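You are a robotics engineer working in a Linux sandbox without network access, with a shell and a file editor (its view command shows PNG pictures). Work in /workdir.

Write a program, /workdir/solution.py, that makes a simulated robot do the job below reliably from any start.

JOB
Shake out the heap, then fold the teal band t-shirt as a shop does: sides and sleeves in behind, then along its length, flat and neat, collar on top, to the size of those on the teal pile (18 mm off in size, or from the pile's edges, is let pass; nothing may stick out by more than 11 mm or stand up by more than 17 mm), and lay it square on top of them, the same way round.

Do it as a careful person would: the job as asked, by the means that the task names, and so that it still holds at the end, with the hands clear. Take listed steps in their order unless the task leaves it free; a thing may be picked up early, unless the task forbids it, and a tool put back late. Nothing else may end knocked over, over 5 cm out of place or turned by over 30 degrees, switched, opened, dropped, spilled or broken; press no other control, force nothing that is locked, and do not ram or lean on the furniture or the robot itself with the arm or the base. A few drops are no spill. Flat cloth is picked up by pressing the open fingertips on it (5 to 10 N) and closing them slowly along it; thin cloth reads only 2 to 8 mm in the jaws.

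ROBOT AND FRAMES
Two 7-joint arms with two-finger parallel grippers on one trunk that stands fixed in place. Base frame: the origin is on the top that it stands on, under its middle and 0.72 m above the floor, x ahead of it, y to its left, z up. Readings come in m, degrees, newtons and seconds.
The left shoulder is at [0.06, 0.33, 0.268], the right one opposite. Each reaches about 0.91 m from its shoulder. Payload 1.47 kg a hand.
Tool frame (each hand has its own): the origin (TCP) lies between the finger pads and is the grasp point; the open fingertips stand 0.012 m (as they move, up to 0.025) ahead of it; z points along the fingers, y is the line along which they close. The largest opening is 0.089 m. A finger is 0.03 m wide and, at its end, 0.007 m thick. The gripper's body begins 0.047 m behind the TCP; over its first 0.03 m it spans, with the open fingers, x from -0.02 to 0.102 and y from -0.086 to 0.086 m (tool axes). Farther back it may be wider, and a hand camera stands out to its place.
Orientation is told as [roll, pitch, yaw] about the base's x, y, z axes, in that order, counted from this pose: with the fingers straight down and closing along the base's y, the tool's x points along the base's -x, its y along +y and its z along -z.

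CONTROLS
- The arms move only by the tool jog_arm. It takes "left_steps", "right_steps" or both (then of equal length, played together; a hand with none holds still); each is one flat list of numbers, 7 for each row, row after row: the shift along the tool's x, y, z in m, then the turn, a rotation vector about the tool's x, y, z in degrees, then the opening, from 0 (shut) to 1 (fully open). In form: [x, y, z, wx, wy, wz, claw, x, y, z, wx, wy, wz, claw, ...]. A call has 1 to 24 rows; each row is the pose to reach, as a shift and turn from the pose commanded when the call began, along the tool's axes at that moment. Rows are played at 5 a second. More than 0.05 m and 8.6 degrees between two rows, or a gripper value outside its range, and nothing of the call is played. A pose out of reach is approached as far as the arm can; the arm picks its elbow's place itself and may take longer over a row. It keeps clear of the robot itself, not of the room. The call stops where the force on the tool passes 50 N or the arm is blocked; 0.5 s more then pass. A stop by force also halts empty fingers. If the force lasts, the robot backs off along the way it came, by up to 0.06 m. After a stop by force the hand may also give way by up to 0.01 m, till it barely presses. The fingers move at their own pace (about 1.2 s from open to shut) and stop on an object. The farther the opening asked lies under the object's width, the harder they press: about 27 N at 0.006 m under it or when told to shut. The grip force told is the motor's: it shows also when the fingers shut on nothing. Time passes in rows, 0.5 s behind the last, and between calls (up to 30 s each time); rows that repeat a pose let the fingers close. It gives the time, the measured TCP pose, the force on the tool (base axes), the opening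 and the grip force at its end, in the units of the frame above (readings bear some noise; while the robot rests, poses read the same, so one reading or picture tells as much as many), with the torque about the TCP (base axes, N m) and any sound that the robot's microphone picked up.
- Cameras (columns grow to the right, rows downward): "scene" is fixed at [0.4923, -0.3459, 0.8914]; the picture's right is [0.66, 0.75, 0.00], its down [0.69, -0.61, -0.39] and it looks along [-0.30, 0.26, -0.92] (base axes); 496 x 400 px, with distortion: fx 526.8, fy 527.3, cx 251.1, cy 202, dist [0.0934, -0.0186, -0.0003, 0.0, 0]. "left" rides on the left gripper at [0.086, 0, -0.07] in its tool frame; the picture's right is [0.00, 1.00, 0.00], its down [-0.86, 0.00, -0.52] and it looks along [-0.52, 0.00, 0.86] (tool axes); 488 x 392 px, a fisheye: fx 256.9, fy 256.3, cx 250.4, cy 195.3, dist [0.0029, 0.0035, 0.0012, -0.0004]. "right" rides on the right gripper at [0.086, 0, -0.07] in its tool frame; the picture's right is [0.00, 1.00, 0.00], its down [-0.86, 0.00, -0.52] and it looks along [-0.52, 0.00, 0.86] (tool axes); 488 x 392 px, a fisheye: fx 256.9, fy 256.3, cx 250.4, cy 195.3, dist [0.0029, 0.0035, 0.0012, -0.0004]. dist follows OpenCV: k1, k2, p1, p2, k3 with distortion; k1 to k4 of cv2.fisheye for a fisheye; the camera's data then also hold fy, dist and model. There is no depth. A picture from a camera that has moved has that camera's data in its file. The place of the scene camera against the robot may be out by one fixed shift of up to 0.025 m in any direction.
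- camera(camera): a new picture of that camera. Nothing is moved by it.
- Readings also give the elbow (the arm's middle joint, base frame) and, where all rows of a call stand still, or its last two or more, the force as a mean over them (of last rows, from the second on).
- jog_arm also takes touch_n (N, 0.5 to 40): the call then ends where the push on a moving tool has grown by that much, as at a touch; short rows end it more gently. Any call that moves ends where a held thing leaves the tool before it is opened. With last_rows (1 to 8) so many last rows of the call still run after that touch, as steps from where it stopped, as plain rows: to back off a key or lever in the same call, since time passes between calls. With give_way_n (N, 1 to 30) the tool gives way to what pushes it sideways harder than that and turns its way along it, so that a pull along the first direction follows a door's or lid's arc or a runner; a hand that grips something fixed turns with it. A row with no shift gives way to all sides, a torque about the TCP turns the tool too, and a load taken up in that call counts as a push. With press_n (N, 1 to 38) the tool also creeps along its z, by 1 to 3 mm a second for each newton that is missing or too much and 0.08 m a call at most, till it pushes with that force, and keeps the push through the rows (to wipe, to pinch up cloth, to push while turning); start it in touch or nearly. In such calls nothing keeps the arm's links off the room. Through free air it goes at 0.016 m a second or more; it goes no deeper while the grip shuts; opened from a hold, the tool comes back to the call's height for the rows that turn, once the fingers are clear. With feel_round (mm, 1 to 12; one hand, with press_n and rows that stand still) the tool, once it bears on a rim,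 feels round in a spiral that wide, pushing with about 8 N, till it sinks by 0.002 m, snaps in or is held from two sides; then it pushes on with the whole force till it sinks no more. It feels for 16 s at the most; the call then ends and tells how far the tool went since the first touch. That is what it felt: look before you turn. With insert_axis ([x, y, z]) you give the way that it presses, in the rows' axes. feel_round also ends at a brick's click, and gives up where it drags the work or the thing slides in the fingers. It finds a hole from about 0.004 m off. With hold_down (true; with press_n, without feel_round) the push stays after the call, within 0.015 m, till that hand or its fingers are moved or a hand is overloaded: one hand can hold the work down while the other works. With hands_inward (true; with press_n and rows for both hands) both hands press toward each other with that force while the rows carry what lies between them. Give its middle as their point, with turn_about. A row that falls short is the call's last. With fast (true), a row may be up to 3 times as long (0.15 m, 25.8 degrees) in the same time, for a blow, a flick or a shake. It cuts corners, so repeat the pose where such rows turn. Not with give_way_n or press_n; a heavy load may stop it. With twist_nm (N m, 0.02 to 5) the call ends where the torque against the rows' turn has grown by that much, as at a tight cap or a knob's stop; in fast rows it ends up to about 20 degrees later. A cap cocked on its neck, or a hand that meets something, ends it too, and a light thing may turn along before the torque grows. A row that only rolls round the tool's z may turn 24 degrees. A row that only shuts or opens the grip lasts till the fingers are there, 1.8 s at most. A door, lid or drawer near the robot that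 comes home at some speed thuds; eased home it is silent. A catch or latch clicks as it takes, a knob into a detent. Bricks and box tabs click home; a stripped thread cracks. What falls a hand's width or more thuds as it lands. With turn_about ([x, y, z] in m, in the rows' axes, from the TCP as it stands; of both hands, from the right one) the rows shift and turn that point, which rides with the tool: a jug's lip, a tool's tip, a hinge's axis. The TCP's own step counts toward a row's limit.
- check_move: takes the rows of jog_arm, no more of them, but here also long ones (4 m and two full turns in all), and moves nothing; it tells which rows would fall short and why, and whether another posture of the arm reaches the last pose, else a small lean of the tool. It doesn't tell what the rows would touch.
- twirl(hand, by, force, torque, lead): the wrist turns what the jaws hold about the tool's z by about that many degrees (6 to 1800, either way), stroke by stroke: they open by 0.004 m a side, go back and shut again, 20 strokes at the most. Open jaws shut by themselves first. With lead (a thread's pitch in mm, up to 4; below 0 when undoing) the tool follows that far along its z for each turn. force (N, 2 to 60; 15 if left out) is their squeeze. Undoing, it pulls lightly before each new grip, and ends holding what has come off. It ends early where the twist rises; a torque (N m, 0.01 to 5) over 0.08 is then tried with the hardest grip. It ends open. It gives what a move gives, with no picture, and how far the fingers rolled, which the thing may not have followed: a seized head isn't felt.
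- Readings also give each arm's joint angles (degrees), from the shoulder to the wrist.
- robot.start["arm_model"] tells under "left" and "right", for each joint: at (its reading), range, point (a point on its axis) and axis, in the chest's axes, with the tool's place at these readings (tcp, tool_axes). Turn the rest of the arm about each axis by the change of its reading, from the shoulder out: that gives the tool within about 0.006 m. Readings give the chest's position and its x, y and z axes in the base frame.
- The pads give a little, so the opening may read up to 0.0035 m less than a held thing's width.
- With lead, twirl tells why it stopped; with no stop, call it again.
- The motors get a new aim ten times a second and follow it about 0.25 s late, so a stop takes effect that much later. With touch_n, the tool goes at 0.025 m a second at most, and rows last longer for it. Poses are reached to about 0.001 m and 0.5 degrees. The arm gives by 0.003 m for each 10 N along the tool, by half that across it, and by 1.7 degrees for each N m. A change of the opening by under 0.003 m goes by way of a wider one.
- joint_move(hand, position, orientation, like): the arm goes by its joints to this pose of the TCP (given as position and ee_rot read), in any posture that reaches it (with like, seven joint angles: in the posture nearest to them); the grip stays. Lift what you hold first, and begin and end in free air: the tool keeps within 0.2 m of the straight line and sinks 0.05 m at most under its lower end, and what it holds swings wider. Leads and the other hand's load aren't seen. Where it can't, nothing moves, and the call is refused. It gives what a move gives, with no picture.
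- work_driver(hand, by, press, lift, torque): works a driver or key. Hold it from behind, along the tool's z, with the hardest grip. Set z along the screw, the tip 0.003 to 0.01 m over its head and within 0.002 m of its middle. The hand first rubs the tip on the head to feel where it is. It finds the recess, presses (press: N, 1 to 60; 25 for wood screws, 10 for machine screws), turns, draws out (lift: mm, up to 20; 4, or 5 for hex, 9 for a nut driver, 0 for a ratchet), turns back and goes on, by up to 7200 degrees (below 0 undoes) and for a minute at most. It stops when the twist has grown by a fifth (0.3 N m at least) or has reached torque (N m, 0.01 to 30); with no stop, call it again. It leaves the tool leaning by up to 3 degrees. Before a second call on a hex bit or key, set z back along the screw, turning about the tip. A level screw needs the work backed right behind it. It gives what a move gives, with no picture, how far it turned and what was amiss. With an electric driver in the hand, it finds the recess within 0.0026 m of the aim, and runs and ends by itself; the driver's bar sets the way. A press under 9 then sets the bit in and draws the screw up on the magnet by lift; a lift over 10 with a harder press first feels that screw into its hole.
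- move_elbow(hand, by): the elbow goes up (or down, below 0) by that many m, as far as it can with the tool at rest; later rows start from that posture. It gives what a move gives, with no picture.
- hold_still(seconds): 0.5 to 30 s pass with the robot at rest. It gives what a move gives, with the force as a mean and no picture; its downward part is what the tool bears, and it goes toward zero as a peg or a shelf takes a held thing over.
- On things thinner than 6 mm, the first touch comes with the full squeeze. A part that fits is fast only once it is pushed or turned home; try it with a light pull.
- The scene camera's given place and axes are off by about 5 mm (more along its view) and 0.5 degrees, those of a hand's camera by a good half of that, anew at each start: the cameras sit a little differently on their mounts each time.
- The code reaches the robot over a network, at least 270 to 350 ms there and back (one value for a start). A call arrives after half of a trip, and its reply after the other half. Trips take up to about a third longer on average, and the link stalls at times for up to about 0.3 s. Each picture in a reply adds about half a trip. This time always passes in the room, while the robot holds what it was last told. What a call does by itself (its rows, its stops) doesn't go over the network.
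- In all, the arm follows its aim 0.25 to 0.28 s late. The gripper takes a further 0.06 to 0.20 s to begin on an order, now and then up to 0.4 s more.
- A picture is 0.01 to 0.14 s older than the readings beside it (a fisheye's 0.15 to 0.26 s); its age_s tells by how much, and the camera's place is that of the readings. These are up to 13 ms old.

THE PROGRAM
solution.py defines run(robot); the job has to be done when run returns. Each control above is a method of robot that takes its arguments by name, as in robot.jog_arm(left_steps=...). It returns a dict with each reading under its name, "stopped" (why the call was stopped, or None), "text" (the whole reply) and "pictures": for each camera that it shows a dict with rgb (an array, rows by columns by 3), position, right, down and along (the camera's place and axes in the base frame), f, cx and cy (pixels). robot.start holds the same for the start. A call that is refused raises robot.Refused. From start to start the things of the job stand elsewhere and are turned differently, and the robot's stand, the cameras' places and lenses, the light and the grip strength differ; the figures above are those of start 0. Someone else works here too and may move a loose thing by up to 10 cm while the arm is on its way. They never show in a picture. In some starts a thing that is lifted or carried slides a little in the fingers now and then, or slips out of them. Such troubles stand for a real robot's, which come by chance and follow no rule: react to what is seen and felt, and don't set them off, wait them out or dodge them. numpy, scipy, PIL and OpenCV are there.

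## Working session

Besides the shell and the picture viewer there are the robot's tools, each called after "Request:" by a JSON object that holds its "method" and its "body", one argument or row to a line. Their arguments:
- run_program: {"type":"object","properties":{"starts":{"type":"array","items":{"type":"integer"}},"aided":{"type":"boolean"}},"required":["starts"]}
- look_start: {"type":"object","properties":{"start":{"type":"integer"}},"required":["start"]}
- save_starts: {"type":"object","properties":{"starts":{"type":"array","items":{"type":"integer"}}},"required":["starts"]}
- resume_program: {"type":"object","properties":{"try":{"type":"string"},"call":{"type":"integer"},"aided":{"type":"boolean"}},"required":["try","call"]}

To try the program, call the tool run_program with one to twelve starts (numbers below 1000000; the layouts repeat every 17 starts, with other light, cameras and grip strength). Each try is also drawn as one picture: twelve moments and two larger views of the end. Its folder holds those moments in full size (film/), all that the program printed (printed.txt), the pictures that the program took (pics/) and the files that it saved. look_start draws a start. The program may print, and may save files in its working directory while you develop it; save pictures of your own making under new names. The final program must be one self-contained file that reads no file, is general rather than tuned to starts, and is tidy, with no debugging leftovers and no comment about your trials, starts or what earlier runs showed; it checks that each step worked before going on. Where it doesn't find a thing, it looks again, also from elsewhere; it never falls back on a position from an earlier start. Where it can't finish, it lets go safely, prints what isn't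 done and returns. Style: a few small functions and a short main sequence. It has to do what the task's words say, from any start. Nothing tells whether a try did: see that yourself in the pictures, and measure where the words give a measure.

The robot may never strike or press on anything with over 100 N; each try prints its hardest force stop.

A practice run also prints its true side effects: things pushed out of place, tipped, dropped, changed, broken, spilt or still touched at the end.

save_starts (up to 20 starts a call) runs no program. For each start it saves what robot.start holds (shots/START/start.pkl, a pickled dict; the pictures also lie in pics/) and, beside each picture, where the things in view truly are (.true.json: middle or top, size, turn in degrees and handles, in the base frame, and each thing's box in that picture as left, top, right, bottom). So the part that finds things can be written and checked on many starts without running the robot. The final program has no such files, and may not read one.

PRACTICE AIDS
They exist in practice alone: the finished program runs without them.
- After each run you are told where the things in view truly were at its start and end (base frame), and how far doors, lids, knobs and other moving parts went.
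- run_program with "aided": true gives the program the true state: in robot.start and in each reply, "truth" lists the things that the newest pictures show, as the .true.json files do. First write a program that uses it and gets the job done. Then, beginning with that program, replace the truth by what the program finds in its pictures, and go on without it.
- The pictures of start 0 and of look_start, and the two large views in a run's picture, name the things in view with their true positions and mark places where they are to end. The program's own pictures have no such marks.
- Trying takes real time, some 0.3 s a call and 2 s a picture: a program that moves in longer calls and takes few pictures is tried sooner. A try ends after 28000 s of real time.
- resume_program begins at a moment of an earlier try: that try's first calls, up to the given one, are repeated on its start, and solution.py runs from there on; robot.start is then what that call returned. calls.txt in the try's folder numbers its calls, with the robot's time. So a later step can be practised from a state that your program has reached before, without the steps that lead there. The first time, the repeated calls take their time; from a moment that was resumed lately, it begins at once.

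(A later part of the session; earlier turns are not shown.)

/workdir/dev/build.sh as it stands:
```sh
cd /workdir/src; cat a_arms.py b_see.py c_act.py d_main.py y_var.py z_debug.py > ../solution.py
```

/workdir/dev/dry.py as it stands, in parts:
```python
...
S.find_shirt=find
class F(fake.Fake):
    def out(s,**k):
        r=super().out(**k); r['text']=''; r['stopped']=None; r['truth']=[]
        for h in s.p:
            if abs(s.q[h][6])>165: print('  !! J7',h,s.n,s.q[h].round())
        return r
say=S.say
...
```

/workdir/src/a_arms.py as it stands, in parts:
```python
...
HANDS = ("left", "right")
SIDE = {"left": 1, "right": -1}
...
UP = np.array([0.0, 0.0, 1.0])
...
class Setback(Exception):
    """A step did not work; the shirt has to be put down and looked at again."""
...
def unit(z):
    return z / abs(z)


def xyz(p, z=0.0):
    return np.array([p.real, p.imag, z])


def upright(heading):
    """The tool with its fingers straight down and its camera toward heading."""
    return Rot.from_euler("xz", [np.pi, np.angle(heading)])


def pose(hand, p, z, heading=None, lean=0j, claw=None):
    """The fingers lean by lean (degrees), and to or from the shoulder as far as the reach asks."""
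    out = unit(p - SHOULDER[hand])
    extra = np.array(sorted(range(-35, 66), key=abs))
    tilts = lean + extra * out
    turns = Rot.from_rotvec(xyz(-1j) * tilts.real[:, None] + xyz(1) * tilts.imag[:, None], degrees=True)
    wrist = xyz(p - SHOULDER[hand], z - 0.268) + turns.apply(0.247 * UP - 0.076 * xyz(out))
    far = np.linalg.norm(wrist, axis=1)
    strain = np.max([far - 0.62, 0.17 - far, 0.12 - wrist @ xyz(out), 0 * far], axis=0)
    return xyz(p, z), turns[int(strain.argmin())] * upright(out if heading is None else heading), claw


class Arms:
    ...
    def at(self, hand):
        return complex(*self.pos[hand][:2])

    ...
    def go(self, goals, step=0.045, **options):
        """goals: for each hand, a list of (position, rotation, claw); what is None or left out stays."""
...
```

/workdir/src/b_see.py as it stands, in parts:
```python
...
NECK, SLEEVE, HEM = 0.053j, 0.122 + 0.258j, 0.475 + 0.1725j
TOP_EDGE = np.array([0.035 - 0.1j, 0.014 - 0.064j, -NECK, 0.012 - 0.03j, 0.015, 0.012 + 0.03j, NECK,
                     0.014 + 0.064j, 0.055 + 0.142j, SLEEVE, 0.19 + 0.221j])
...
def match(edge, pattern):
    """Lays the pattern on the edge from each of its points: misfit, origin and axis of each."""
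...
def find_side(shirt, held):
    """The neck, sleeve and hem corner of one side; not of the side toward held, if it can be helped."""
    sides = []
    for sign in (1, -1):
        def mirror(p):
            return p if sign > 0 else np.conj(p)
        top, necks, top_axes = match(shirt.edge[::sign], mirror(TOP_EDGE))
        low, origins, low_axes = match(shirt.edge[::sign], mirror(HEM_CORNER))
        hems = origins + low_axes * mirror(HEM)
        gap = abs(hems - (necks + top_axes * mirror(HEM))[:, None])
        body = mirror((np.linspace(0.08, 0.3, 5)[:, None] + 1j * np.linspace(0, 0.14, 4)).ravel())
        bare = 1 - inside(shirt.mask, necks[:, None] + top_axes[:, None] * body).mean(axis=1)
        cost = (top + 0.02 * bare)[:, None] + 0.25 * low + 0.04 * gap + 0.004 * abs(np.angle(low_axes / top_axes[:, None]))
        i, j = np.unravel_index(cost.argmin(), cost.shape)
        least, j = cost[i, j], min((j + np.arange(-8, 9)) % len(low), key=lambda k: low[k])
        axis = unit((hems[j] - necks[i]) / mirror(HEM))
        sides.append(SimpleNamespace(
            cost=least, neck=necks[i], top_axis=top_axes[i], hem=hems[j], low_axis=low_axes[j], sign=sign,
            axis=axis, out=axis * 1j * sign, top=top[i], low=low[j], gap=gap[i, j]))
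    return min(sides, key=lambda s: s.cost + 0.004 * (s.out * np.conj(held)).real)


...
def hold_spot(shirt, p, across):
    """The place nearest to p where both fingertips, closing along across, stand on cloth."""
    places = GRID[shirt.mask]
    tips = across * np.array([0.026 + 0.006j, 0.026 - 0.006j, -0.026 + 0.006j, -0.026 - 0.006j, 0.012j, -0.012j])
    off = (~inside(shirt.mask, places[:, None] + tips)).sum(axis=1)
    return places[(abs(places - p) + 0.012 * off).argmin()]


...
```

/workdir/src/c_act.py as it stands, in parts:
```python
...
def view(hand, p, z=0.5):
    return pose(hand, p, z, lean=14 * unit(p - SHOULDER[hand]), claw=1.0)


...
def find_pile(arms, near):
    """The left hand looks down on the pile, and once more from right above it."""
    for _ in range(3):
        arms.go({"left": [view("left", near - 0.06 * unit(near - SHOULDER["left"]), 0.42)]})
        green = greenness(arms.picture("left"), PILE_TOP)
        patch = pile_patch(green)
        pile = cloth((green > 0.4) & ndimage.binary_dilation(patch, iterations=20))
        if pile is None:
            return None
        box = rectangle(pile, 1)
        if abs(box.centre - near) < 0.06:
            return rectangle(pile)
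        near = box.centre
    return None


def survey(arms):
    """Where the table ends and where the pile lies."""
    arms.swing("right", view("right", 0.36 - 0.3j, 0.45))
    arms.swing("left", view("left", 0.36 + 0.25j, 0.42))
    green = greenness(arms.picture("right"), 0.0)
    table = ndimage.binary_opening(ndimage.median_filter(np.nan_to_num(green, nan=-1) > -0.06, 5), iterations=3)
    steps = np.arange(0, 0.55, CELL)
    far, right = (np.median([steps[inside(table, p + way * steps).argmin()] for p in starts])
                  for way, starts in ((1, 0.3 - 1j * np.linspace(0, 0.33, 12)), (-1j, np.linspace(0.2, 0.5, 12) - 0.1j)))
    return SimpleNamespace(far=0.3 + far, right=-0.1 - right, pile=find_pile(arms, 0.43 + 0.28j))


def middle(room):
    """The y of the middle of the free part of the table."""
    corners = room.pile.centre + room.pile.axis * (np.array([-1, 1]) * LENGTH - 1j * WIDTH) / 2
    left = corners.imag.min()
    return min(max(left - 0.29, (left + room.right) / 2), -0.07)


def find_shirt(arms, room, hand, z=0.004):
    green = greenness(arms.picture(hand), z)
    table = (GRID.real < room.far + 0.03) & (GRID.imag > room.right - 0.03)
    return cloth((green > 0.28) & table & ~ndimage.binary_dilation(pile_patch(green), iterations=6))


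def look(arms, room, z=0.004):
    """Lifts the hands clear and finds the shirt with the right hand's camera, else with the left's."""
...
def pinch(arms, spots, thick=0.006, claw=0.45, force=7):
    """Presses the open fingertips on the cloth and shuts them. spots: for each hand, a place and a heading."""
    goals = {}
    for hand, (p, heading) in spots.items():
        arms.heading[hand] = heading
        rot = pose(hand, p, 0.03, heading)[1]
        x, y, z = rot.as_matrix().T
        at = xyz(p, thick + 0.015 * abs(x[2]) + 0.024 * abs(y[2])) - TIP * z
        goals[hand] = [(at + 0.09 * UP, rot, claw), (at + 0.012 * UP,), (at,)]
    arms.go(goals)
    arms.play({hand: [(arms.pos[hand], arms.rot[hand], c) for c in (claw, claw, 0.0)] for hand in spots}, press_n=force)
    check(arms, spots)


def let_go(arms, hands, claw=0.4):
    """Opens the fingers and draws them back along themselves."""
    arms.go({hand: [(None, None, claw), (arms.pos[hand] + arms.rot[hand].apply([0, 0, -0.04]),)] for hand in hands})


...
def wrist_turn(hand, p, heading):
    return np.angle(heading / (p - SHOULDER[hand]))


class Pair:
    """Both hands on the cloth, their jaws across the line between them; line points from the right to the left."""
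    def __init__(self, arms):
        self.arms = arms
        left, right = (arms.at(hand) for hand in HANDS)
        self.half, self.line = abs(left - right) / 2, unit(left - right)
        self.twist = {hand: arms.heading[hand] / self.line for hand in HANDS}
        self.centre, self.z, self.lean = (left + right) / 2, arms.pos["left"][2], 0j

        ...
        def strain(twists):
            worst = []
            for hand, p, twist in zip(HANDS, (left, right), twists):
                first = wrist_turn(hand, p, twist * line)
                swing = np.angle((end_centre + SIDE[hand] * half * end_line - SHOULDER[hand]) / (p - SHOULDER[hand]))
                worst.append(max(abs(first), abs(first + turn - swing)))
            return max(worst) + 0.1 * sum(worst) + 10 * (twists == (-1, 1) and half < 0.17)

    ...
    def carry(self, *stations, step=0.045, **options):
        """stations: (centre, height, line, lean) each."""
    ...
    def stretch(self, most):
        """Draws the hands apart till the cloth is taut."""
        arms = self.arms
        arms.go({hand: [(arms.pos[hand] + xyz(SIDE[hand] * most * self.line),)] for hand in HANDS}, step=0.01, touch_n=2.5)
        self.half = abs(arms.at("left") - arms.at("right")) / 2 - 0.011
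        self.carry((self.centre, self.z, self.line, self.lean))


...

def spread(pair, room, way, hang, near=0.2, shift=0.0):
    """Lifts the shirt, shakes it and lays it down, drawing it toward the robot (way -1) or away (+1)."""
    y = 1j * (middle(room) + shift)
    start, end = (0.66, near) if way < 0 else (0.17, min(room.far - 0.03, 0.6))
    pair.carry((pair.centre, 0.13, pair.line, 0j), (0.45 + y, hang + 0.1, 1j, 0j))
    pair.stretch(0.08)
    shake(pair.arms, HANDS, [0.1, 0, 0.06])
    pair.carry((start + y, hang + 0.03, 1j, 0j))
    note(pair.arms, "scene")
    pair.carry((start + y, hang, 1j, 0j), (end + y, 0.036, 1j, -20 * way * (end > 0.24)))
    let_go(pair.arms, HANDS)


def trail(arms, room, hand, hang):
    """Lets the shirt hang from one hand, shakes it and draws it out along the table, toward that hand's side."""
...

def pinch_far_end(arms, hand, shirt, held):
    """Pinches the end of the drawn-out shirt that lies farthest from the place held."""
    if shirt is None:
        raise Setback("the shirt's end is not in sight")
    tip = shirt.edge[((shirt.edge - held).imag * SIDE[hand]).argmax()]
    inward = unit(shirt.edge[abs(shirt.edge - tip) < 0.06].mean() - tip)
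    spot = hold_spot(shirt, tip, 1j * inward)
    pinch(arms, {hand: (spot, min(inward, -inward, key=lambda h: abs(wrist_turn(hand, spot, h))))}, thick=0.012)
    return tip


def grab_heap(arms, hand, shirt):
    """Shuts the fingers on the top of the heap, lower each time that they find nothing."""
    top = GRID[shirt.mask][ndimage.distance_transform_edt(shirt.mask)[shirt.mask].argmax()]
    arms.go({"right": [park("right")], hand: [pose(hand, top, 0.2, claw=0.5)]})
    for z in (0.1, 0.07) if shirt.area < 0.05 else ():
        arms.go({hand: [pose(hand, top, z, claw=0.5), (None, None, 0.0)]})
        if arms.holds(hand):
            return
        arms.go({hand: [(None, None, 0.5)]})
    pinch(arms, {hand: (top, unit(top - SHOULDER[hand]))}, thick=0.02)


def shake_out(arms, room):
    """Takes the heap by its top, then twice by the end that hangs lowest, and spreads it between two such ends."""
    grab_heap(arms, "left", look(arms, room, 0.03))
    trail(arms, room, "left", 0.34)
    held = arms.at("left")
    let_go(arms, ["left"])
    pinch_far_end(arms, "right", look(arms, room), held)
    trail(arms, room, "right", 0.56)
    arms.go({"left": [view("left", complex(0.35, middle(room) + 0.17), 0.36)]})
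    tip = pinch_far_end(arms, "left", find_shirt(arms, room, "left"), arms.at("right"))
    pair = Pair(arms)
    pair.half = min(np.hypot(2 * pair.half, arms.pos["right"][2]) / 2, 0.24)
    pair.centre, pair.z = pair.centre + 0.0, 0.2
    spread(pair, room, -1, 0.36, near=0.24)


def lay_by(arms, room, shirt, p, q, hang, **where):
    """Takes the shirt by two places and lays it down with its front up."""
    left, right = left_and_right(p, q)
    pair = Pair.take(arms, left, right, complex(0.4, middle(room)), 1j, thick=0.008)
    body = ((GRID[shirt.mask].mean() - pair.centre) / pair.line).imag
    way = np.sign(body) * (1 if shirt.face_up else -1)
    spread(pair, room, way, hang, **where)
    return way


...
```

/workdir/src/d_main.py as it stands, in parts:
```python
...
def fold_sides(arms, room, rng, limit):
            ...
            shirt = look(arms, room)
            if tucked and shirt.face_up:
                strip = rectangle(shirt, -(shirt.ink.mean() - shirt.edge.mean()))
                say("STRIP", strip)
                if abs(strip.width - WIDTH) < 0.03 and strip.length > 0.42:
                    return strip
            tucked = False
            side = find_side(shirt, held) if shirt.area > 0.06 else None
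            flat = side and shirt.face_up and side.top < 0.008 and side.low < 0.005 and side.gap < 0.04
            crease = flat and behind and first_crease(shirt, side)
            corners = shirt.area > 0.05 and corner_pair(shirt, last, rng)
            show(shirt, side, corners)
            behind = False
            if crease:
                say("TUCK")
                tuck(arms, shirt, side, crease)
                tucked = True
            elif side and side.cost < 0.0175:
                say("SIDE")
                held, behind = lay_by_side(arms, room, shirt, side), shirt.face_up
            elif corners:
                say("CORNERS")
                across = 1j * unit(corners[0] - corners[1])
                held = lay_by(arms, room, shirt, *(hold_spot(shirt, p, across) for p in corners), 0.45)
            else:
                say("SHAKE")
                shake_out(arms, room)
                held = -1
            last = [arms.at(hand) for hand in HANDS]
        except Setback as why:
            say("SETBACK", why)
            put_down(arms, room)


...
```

```bash
cd /workdir; python3 - <<'E'
p='src/b_see.py'; s=open(p).read()
s=s.replace("""    for sign in (1, -1):
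        def mirror(p):
            return p if sign > 0 else np.conj(p)
        top, necks, top_axes = match(shirt.edge[::sign], mirror(TOP_EDGE))
""","""    for sign, (pattern, doubt) in product((1, -1), ((TOP_EDGE, 0), (TOP_EDGE[:-2], 0.006))):
        def mirror(p):
            return p if sign > 0 else np.conj(p)
        top, necks, top_axes = match(shirt.edge[::sign], mirror(pattern))
""")
s=s.replace("""        least, j = cost[i, j], min((j + np.arange(-8, 9)) % len(low), key=lambda k: low[k])
""","""        least, around = cost[i, j] + doubt, np.arange(-8, 9)
        top, necks, top_axes = match(shirt.edge[::sign], mirror(TOP_EDGE[:-2]))
        i, j = (min((k + around // part) % len(low), key=misfit.__getitem__) for k, misfit, part in ((i, top, 2), (j, low, 1)))
""")
s=s.replace("low=low[j], gap=gap[i, j]))","low=low[j], gap=abs(abs(hems[j] - necks[i]) - abs(HEM))))")
open(p,'w').write(s)
p='src/c_act.py'; s=open(p).read()
s=s.replace("""        self.half, self.line = abs(left - right) / 2, unit(left - right)""","""        self.half, self.line = np.linalg.norm(arms.pos["left"] - arms.pos["right"]) / 2, unit(left - right)""")
s=s.replace("""(left + right) / 2, arms.pos["left"][2], 0j""","""(left + right) / 2, max(arms.pos[hand][2] for hand in HANDS), 0j""")
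s=s.replace("pair.carry((pair.centre, 0.13, pair.line, 0j), (0.45","pair.carry((pair.centre, pair.z + 0.1, pair.line, 0j), (0.45")
s=s.replace("-20 * way * (end > 0.24)","-20 * (way > 0)")
a=s.index("def pinch_far_end"); b=s.index("def grab_heap")
s=s[:a]+'''def pinch_end(arms, hand, shirt):
    """Pinches that end of the drawn-out shirt which lies on the hand's side."""
    if shirt is None:
        raise Setback("the shirt's end is not in sight")
    tip = shirt.edge[(shirt.edge.imag * SIDE[hand]).argmax()]
    inward = unit(shirt.edge[abs(shirt.edge - tip) < 0.06].mean() - tip)
    spot = hold_spot(shirt, tip, 1j * inward)
    if abs(spot - arms.at("right")) < 0.24 and hand == "left":
        raise Setback("the shirt hangs too short")
    pinch(arms, {hand: (spot, min(inward, -inward, key=lambda h: abs(wrist_turn(hand, spot, h))))}, thick=0.012)


'''+s[b:]
a=s.index("def shake_out"); b=s.index("def lay_by(")
s=s[:a]+'''def shake_out(arms, room, shirt):
    """Takes the heap by its top, then twice by the end that hangs lowest, and spreads it between two such ends."""
    if np.ptp(shirt.edge.imag) < 0.33:
        grab_heap(arms, "left", look(arms, room, 0.03))
        trail(arms, room, "left", 0.34)
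        let_go(arms, ["left"])
        shirt = look(arms, room)
    pinch_end(arms, "right", shirt)
    trail(arms, room, "right", 0.56)
    arms.go({"left": [view("left", complex(0.35, middle(room) + 0.17), 0.36)]})
    pinch_end(arms, "left", find_shirt(arms, room, "left"))
    spread(Pair(arms), room, -1, 0.36, near=0.24, slack=0.13)


'''+s[b:]
s=s.replace("near=0.2, shift=0.0):","near=0.2, shift=0.0, slack=0.08):").replace("pair.stretch(0.08)","pair.stretch(slack)")
open(p,'w').write(s)
p='src/d_main.py'; s=open(p).read()
s=s.replace("shake_out(arms, room)","shake_out(arms, room, shirt)").replace("side.top < 0.008 and side.low < 0.005 and side.gap < 0.04","side.top < 0.006 and side.low < 0.005 and side.gap < 0.025")
s=s.replace("shirt.area > 0.05 and corner_pair","shirt.area > 0.058 and corner_pair")
open(p,'w').write(s)
p='dev/dry.py'; s=open(p).read()
s=s.replace("class F(fake.Fake):\n","""class F(fake.Fake):
    def jog_arm(s,**k):
        if 'touch_n' in k:
            for h in s.p: k[h+'_steps']=k[h+'_steps'][:14]
        return super().jog_arm(**k)
""")
open(p,'w').write(s)
E
sh dev/build.sh; python3 dev/m2.py; for a in "0 1 -1" "16 -1 1" "10 1 1" "9 -1 -1" "13 1 1" "7 -1 -1"; do echo "== $a"; python3 dev/dry.py $a 2>&1 | cut -c1-130 | tr '\n' ';' | cut -c1-1500; echo; done
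```

```text
== 0 1 -1
SHAKE call 2 t 2;CORNERS call 26 t 61;SIDE call 36 t 87;TUCK call 46 t 111;STRIP call 52 t 126;  !! arms close call 53 row 12 0.013 [ 0.45 -0.12  0.15] [ 0.28 -0.16  0.15];time 148.15;

== 16 -1 1
SHAKE call 3 t 4;CORNERS call 27 t 63;SIDE call 37 t 89;TUCK call 47 t 112;STRIP call 53 t 126;  !! arms close call 56 row 6 0.019 [ 0.31 -0.19  0.28] [ 0.5  -0.19  0.28];  !! arms close call 56 row 7 0.013 [ 0.31 -0.19  0.31] [ 0.5  -0.19  0.31];  !! J7 right 57 [-27. -21.  90.  95.  21.  85. 167.];  !! J7 right 57 [-27. -21.  90.  95.  21.  85. 167.];  !! J7 right 57 [-27. -21.  90.  95.  21.  85. 167.];  !! J7 right 57 [-27. -21.  90.  95.  21.  85. 167.];time 149.20000000000002;

== 10 1 1

== 9 -1 -1

== 13 1 1

== 7 -1 -1
SHAKE call 2 t 2;CORNERS call 26 t 62;SIDE call 36 t 88;TUCK call 46 t 111;STRIP call 52 t 125;  !! J7 right 56 [ 49.  30.  28.  61. -14.  92. 173.];  !! J7 right 56 [ 49.  30.  28.  61. -14.  92. 173.];  !! J7 right 56 [ 49.  30.  28.  61. -14.  92. 173.];  !! J7 right 56 [ 49.  30.  28.  61. -14.  92. 173.];time 147.35000000000002;
```

View /workdir/view/a.png

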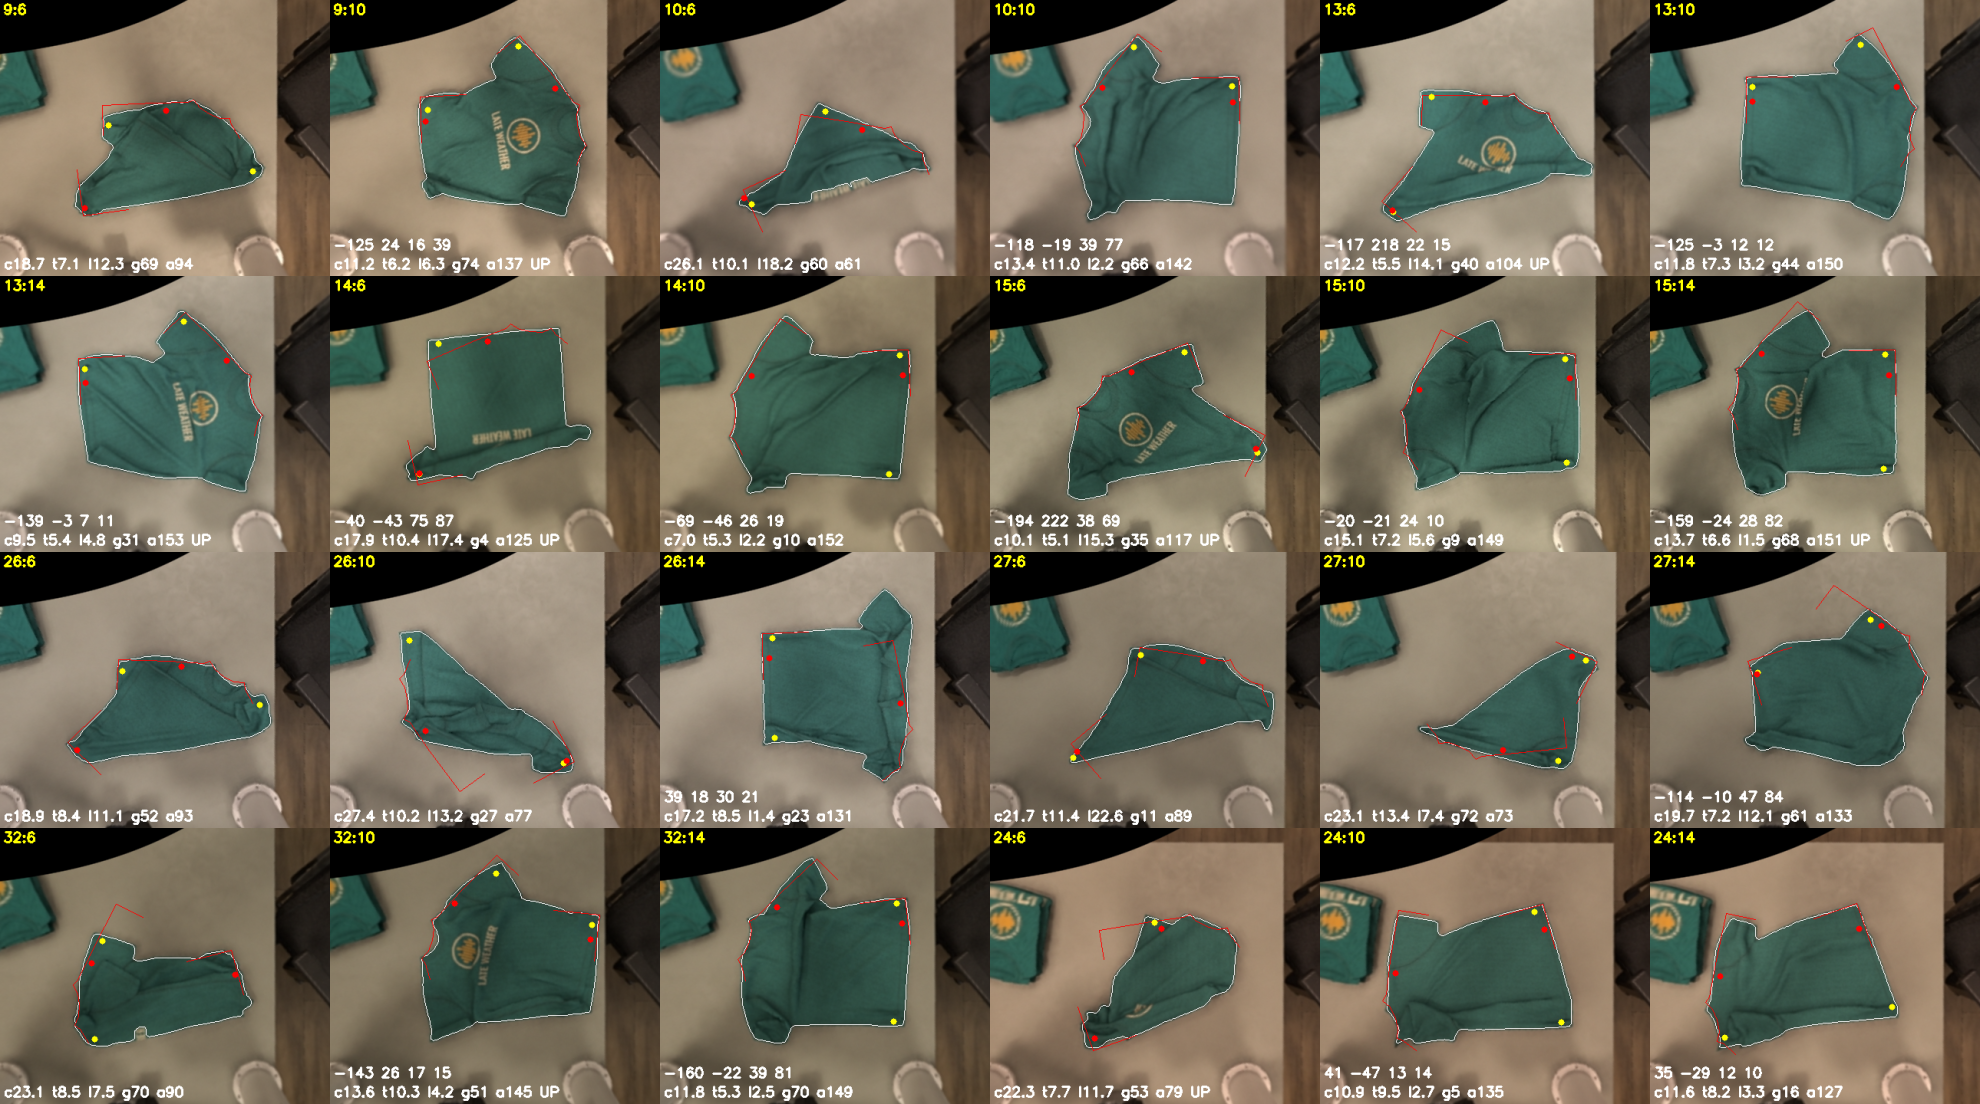

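```bash
cd /workdir; python3 - <<'E'
p='src/b_see.py'; s=open(p).read()
s=s.replace("(TOP_EDGE[:-2], 0.006)","(TOP_EDGE[:-2], 0.008)")
open(p,'w').write(s)
p='src/a_arms.py'; s=open(p).read()
s=s.replace("""    return xyz(p, z), turns[int(strain.argmin())] * upright(out if heading is None else heading), claw""","""    twist = 0 if heading is None else np.clip(np.angle(heading / out), -2.5, 2.5)
    return xyz(p, z), turns[int(strain.argmin())] * upright(out * np.exp(1j * twist)), claw""")
open(p,'w').write(s)
p='src/c_act.py'; s=open(p).read()
s=s.replace("if abs(box.centre - near) < 0.06:","if abs(box.centre - near) < 0.03 and len(pile.ink):").replace("find_pile(arms, 0.43 + 0.28j)","find_pile(arms, 0.5 + 0.28j)")
s=s.replace("""        goals[hand] = [(at + 0.09 * UP, rot, claw), (at + 0.012 * UP,), (at,)]
""","""        apart = p - np.mean([spot[0] for spot in spots.values()])
        wide = 0.4 * apart if abs(apart) < 0.14 else 0j
        goals[hand] = [(at + xyz(wide, 0.09), rot, claw), (at + 0.012 * UP,), (at,)]
""")
open(p,'w').write(s)
E
sh dev/build.sh; for a in "0 1 -1" "16 -1 1" "10 1 1" "9 -1 -1" "13 1 1" "7 -1 -1" "5 1 -1"; do echo "== $a"; python3 dev/dry.py $a 2>&1 | cut -c1-100 | uniq | tr '\n' ';' | cut -c1-900; echo; done
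```

```text
== 0 1 -1
SHAKE call 3 t 4;CORNERS call 27 t 63;SIDE call 37 t 89;TUCK call 47 t 113;STRIP call 53 t 128;time 149.8;

== 16 -1 1
SHAKE call 3 t 4;CORNERS call 27 t 64;SIDE call 37 t 89;TUCK call 47 t 112;STRIP call 53 t 126;  !! arms close call 56 row 6 0.019 [ 0.31 -0.19  0.28] [ 0.5  -0.19  0.28];  !! arms close call 56 row 7 0.013 [ 0.31 -0.19  0.31] [ 0.5  -0.19  0.31];  !! J7 right 57 [-24. -23.  86.  97.  23.  85. 175.];  !! J7 right 58 [-41. -65.  64.  91.  62. 113. 175.];time 153.24999999999997;

== 10 1 1

== 9 -1 -1

== 13 1 1

== 7 -1 -1
SHAKE call 3 t 4;CORNERS call 27 t 63;SIDE call 37 t 89;TUCK call 47 t 112;STRIP call 53 t 126;time 148.60000000000002;

== 5 1 -1
SHAKE call 3 t 4;CORNERS call 27 t 63;SIDE call 37 t 86;TUCK call 47 t 110;STRIP call 53 t 124;PACKET call 60 t 144;  !! arms close call 61 row 16 0.012 [0.31 0.01 0.05] [ 0.31 -0.17  0.05];  !! arms close call 61 row 17 0.012 [0.31 0.01 0.04] [ 0.31 -0.17  0.04];  !! arms close call 62 row 0 0.012 [0.31 0.01 0.04] [ 0.31 -0.17  0.04];  !! arms close call 62 row 2 0.012 [0.31 0.01 0.04] [ 0.31 -0.17  0.04];  !! arms close call 63 row 0 0.012 [0.32 0.01 0.07] [ 0.32 -0.17  0.07];  !! arms close call 63 row 2 0.012 [0.36 0.01 0.13] [ 0.36 -0.17  0.13];  !! arms close call 63 row 4 0.012 [0.39 0.01 0.18] [ 0.39 -0.17  0.18];  !! arms close call 63 row 6 0.012 [0.42 0.01 0.24] [ 0.42 -0.17  0.24];  !! arms close call 63 row 8 0.012 [0.46 0.01 0.3 ] [ 0.46 -0.17  0.3 ];  !! arms close call 64 row 0 0.012 [0.46 0.04 0.3 ] [ 0.46 -0.13  0.3 ];  !! arms close call 64 row 2 0.012 [0.46 0.1  0.3 ]
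```

```bash
cd /workdir; ls; wc -l src/*; cat src/a_arms.py
```

```text
dev
pics
runs
shots
solution.py
src
start0
view
  120 src/a_arms.py
  172 src/b_see.py
  303 src/c_act.py
   67 src/d_main.py
    8 src/y_var.py
   50 src/z_debug.py
  720 total
"""Shake out a heaped t-shirt, fold it as a shop does and lay it on the pile.

Points and directions on the table are complex numbers: x + iy in the base frame.
"""
from itertools import combinations, product
from types import SimpleNamespace

import cv2
import numpy as np
from scipy import ndimage
from scipy.spatial.transform import Rotation as Rot

HANDS = ("left", "right")
SIDE = {"left": 1, "right": -1}
SHOULDER = {hand: 0.06 + 0.33j * SIDE[hand] for hand in HANDS}
UP = np.array([0.0, 0.0, 1.0])
TIP = 0.0245                      # the nearly shut fingertips, ahead of the TCP
WIDTH, LENGTH, PILE_TOP = 0.215, 0.244, 0.041


class Setback(Exception):
    """A step did not work; the shirt has to be put down and looked at again."""


# ---------------------------------------------------------------- moving

def unit(z):
    return z / abs(z)


def xyz(p, z=0.0):
    return np.array([p.real, p.imag, z])


def upright(heading):
    """The tool with its fingers straight down and its camera toward heading."""
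    return Rot.from_euler("xz", [np.pi, np.angle(heading)])


def pose(hand, p, z, heading=None, lean=0j, claw=None):
    """The fingers lean by lean (degrees), and to or from the shoulder as far as the reach asks."""
    out = unit(p - SHOULDER[hand])
    extra = np.array(sorted(range(-35, 66), key=abs))
    tilts = lean + extra * out
    turns = Rot.from_rotvec(xyz(-1j) * tilts.real[:, None] + xyz(1) * tilts.imag[:, None], degrees=True)
    wrist = xyz(p - SHOULDER[hand], z - 0.268) + turns.apply(0.247 * UP - 0.076 * xyz(out))
    far = np.linalg.norm(wrist, axis=1)
    strain = np.max([far - 0.62, 0.17 - far, 0.12 - wrist @ xyz(out), 0 * far], axis=0)
    twist = 0 if heading is None else np.clip(np.angle(heading / out), -2.5, 2.5)
    return xyz(p, z), turns[int(strain.argmin())] * upright(out * np.exp(1j * twist)), claw


class Arms:
    """Keeps the commanded poses and turns goals in the base frame into rows."""

    def __init__(self, robot):
        self.robot, self.now = robot, dict(robot.start)
        self.pos, self.rot, self.claw, self.heading = {}, {}, {}, {}
        for hand in HANDS:
            self.sync(hand)
            self.claw[hand] = 0.0 if self.now[hand + "_grasp_force"] > 5 else 1.0

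    def sync(self, hand):
        push = self.now[hand + "_wrist_force"][2]
        self.pos[hand] = np.array(self.now[hand + "_position"]) - UP * 0.0003 * push * (push > 2)
        self.rot[hand] = Rot.from_euler("xyz", self.now[hand + "_ee_rot"], degrees=True) * upright(-1)

    def at(self, hand):
        return complex(*self.pos[hand][:2])

    def holds(self, hand):
        return self.claw[hand] == 0 and self.now[hand + "_grip_width"] > 0.001

    def play(self, rows, **options):
        """rows: for each hand, a (position, rotation, claw) for each row."""
        for first in range(0, len(next(iter(rows.values()))), 24):
            part = {hand: poses[first:first + 24] for hand, poses in rows.items()}
            steps = {}
            for hand, poses in part.items():
                back = self.rot[hand].inv()
                steps[hand + "_steps"] = [float(v) for p, r, claw in poses for v in
                                          (*back.apply(p - self.pos[hand]), *(back * r).as_rotvec(degrees=True), claw)]
            self.now.update(self.robot.jog_arm(**steps, **options))
            stopped = self.now["stopped"]
            for hand, poses in part.items():
                self.pos[hand], self.rot[hand], self.claw[hand] = poses[-1]
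                if stopped or "press_n" in options or np.linalg.norm(self.pos[hand] - self.now[hand + "_position"]) > 0.008:
                    self.sync(hand)
            if stopped and "touch_n" in options and "as was asked" in stopped:
                return
            if stopped:
                raise Setback(stopped)

    def go(self, goals, step=0.045, **options):
        """goals: for each hand, a list of (position, rotation, claw); what is None or left out stays."""
        rows = {hand: [(self.pos[hand], self.rot[hand], self.claw[hand])] for hand in goals}
        for k in range(max(map(len, goals.values()))):
            legs = {}
            for hand, way in goals.items():
                old = rows[hand][-1]
                goal = (*(way[k] if k < len(way) else ()), None, None, None)
                p, r, claw = (o if g is None else g for g, o in zip(goal, old))
                legs[hand] = old, p - old[0], (old[1].inv() * r).as_rotvec(), claw
            n = max(int(np.ceil(max(np.linalg.norm(shift) / step, np.linalg.norm(spin) / 0.145, 1)))
                    for _, shift, spin, _ in legs.values())
            for hand, (old, shift, spin, claw) in legs.items():
                rows[hand] += [(old[0] + shift * t, old[1] * Rot.from_rotvec(spin * t), claw) for t in np.arange(1, n + 1) / n]
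        self.play({hand: poses[1:] for hand, poses in rows.items()}, **options)

    def swing(self, hand, goal):
        """Goes by the joints, into the posture that leaves the wrist free to turn both ways."""
        azimuth = np.angle(complex(*goal[0][:2]) - SHOULDER[hand], deg=True)
        self.now.update(self.robot.joint_move(
            hand=hand, position=goal[0].tolist(), like=[float(-SIDE[hand] * azimuth), 0, 0, 90, 0, 70, 0],
            orientation=(goal[1] * upright(-1).inv()).as_euler("xyz", degrees=True).tolist()))
        self.sync(hand)

    def picture(self, camera):
        return self.robot.camera(camera=camera)["pictures"][camera]
```

```bash
cd /workdir; cat src/b_see.py
```

```text
# ---------------------------------------------------------------- seeing

CELL, CORNER = 0.002, 0.85 + 0.65j
GRID = CORNER - CELL * (np.arange(450)[:, None] + 1j * np.arange(660))

# The flat shirt, from the middle of its neck: real toward the hem, imaginary across.
NECK, SLEEVE, HEM = 0.053j, 0.122 + 0.258j, 0.475 + 0.1725j
TOP_EDGE = np.array([0.035 - 0.1j, 0.014 - 0.064j, -NECK, 0.012 - 0.03j, 0.015, 0.012 + 0.03j, NECK,
                     0.014 + 0.064j, 0.055 + 0.142j, SLEEVE, 0.19 + 0.221j])
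HEM_CORNER = np.array([HEM - 0.12, HEM, HEM - 0.12j])


def from_above(pic, z):
    """The fisheye picture laid on GRID at height z."""
    rays = np.dstack([GRID.real, GRID.imag, np.full(GRID.shape, z)]) - pic["position"]
    x, y, depth = (rays @ pic[axis] for axis in ("right", "down", "along"))
    r = np.hypot(x, y) + 1e-12
    t = np.arctan2(r, depth)
    scale = t * np.polyval([*pic["dist"][3::-1], 1], t * t) / r
    return cv2.remap(pic["rgb"], (x * scale * pic["f"] + pic["cx"]).astype("f4"),
                     (y * scale * pic["fy"] + pic["cy"]).astype("f4"), cv2.INTER_LINEAR)


def greenness(pic, z):
    """Green against red, counted from the table's: about 0.56 on the shirt, 0.8 on the pile; nan where unseen."""
    rgb = from_above(pic, z)
    red, green, _ = np.moveaxis(np.log(cv2.GaussianBlur(rgb, (0, 0), 0.7) + 4.0), -1, 0)
    seen = ndimage.binary_erosion(rgb.any(axis=2), iterations=2)
    near = seen & (abs(GRID.real - 0.33) < 0.18) & (abs(GRID.imag) < 0.4)
    bright = near & (red > np.percentile(red[near], 75))
    return np.where(seen, green - red - np.median((green - red)[bright]), np.nan)


def largest(mask):
    labels, count = ndimage.label(mask)
    return labels == 1 + np.bincount(labels.ravel(), minlength=2)[1:].argmax() if count else mask


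def hull(mask):
    filled = np.zeros(mask.shape, "u1")
    if mask.any():
        cv2.fillConvexPoly(filled, cv2.convexHull(cv2.findNonZero(mask.astype("u1"))), 1)
    return filled > 0


def pile_patch(green):
    return hull(largest(ndimage.binary_opening(green > 0.7, iterations=3)))


def inside(mask, p):
    cell = (CORNER - np.asarray(p)) / CELL
    return mask[np.clip(np.rint(cell.real).astype(int), 0, mask.shape[0] - 1),
                np.clip(np.rint(cell.imag).astype(int), 0, mask.shape[1] - 1)]


def resample(line):
    way = np.r_[0, np.cumsum(abs(np.diff(line)))]
    return np.interp(np.arange(0, way[-1], 0.004), way, line)


def outline(mask):
    """The edge of the mask, clockwise."""
    col, row = max(cv2.findContours(mask.astype("u1"), cv2.RETR_EXTERNAL, cv2.CHAIN_APPROX_NONE)[0], key=len)[:, 0].T
    edge = ndimage.gaussian_filter1d(GRID[row, col], 1.5, mode="wrap")
    if (edge.conj() * np.roll(edge, -1)).imag.sum() > 0:
        edge = edge[::-1]
    return resample(np.r_[edge, edge[0]])


def cloth(teal):
    """The largest teal thing: its mask, outline, area, and the places where its print shows."""
    mask = largest(ndimage.binary_fill_holes(ndimage.binary_closing(teal, iterations=2)))
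    mask = largest(ndimage.binary_opening(mask, iterations=1))
    if mask.sum() * CELL ** 2 < 0.005:
        return None
    ink = ndimage.binary_erosion(mask, iterations=4) & ~teal
    return SimpleNamespace(mask=mask, edge=outline(mask), area=mask.sum() * CELL ** 2, ink=GRID[ink],
                           face_up=ink.sum() * CELL ** 2 > 0.0008)


def rectangle(thing, long_side=None):
    """The rectangle round a thing: centre, axis (toward its print's side), length and width."""
    axes = np.exp(1j * np.radians(np.arange(0, 90, 0.5)))
    local = thing.edge[None] / axes[:, None]
    axis = axes[(np.ptp(local.real, axis=1) * np.ptp(local.imag, axis=1)).argmin()]
    toward = thing.ink.mean() - thing.edge.mean() if long_side is None else long_side
    axis = max(axis * 1j ** np.arange(4), key=lambda a: (toward / a).real)
    local = thing.edge / axis
    (near, far), (right, left) = np.percentile(local.real, [3, 95]), np.percentile(local.imag, [7, 93])
    return SimpleNamespace(centre=axis * complex(near + far, right + left) / 2, axis=axis, length=far - near, width=left - right)


def match(edge, pattern):
    """Lays the pattern on the edge from each of its points: misfit, origin and axis of each."""
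    pattern = resample(pattern)
    runs = edge[(np.arange(len(edge))[:, None] + np.arange(len(pattern))) % len(edge)]
    middles, shape = runs.mean(axis=1), pattern - pattern.mean()
    axes = unit((runs - middles[:, None]) @ shape.conj())
    misfit = np.sqrt((abs(runs - middles[:, None] - axes[:, None] * shape) ** 2).mean(axis=1))
    return misfit, middles - axes * pattern.mean(), axes


def find_side(shirt, held):
    """The neck, sleeve and hem corner of one side; not of the side toward held, if it can be helped."""
    sides = []
    for sign, (pattern, doubt) in product((1, -1), ((TOP_EDGE, 0), (TOP_EDGE[:-2], 0.008))):
        def mirror(p):
            return p if sign > 0 else np.conj(p)
        top, necks, top_axes = match(shirt.edge[::sign], mirror(pattern))
        low, origins, low_axes = match(shirt.edge[::sign], mirror(HEM_CORNER))
        hems = origins + low_axes * mirror(HEM)
        gap = abs(hems - (necks + top_axes * mirror(HEM))[:, None])
        body = mirror((np.linspace(0.08, 0.3, 5)[:, None] + 1j * np.linspace(0, 0.14, 4)).ravel())
        bare = 1 - inside(shirt.mask, necks[:, None] + top_axes[:, None] * body).mean(axis=1)
        cost = (top + 0.02 * bare)[:, None] + 0.25 * low + 0.04 * gap + 0.004 * abs(np.angle(low_axes / top_axes[:, None]))
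        i, j = np.unravel_index(cost.argmin(), cost.shape)
        least, around = cost[i, j] + doubt, np.arange(-8, 9)
        top, necks, top_axes = match(shirt.edge[::sign], mirror(TOP_EDGE[:-2]))
        i, j = (min((k + around // part) % len(low), key=misfit.__getitem__) for k, misfit, part in ((i, top, 2), (j, low, 1)))
        axis = unit((hems[j] - necks[i]) / mirror(HEM))
        sides.append(SimpleNamespace(
            cost=least, neck=necks[i], top_axis=top_axes[i], hem=hems[j], low_axis=low_axes[j], sign=sign,
            axis=axis, out=axis * 1j * sign, top=top[i], low=low[j], gap=abs(abs(hems[j] - necks[i]) - abs(HEM))))
    return min(sides, key=lambda s: s.cost + 0.004 * (s.out * np.conj(held)).real)


def first_crease(shirt, side):
    """The line of the other side's fold, if that lies straight and where it belongs: a point and its direction."""
    local = (shirt.edge - side.neck) / side.axis
    along, across = local.real, local.imag * side.sign
    part = (across < -0.06) & (along > 0.07) & (along < HEM.real - 0.035)
    if part.sum() < 60:
        return None
    line = np.polyfit(along[part], across[part], 1)
    ends = np.polyval(line, [0.04, HEM.real]) + WIDTH / 2
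    beyond = np.polyval(line, along) - across
    side.report = (ends, beyond.max(), -beyond[part].min())
    if abs(ends).max() > 0.016 or beyond.max() > 0.009 or beyond[part].min() < -0.012:
        return None
    return side.neck + side.out * line[1], unit(side.axis + side.out * line[0])


def entry(shirt, p, way, depth):
    """The point that lies depth inside the cloth's edge, on the line through p along way."""
    line = p + way * np.arange(-0.06, 0.1, 0.001)
    return line[inside(shirt.mask, line).argmax()] + way * depth


def hold_spot(shirt, p, across):
    """The place nearest to p where both fingertips, closing along across, stand on cloth."""
    places = GRID[shirt.mask]
    tips = across * np.array([0.026 + 0.006j, 0.026 - 0.006j, -0.026 + 0.006j, -0.026 - 0.006j, 0.012j, -0.012j])
    off = (~inside(shirt.mask, places[:, None] + tips)).sum(axis=1)
    return places[(abs(places - p) + 0.012 * off).argmin()]


def corner_pair(shirt, last, rng):
    """Two corners of the outline with the cloth on one side of them, other than the last two held."""
    edge, places = outline(hull(shirt.mask)), GRID[shirt.mask][::10]
    turn = -np.angle((np.roll(edge, -10) - edge) / (edge - np.roll(edge, 10)))
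    peaks = np.flatnonzero((turn == ndimage.maximum_filter1d(turn, 21, mode="wrap")) & (turn > 0.7))
    best, top = None, -np.inf
    for i, j in combinations(peaks, 2):
        p, q = edge[i], edge[j]
        share = (((places - p) / (q - p)).imag > 0).mean()
        again = all(min(abs(p - old), abs(q - old)) < 0.1 for old in last)
        score = min(turn[i], 1.7) + min(turn[j], 1.7) - 6 * min(share, 1 - share) - 3 * again + 0.3 * rng.random()
        if 0.28 < abs(p - q) < 0.57 and score > top:
            best, top = (p, q), score
    return best
```

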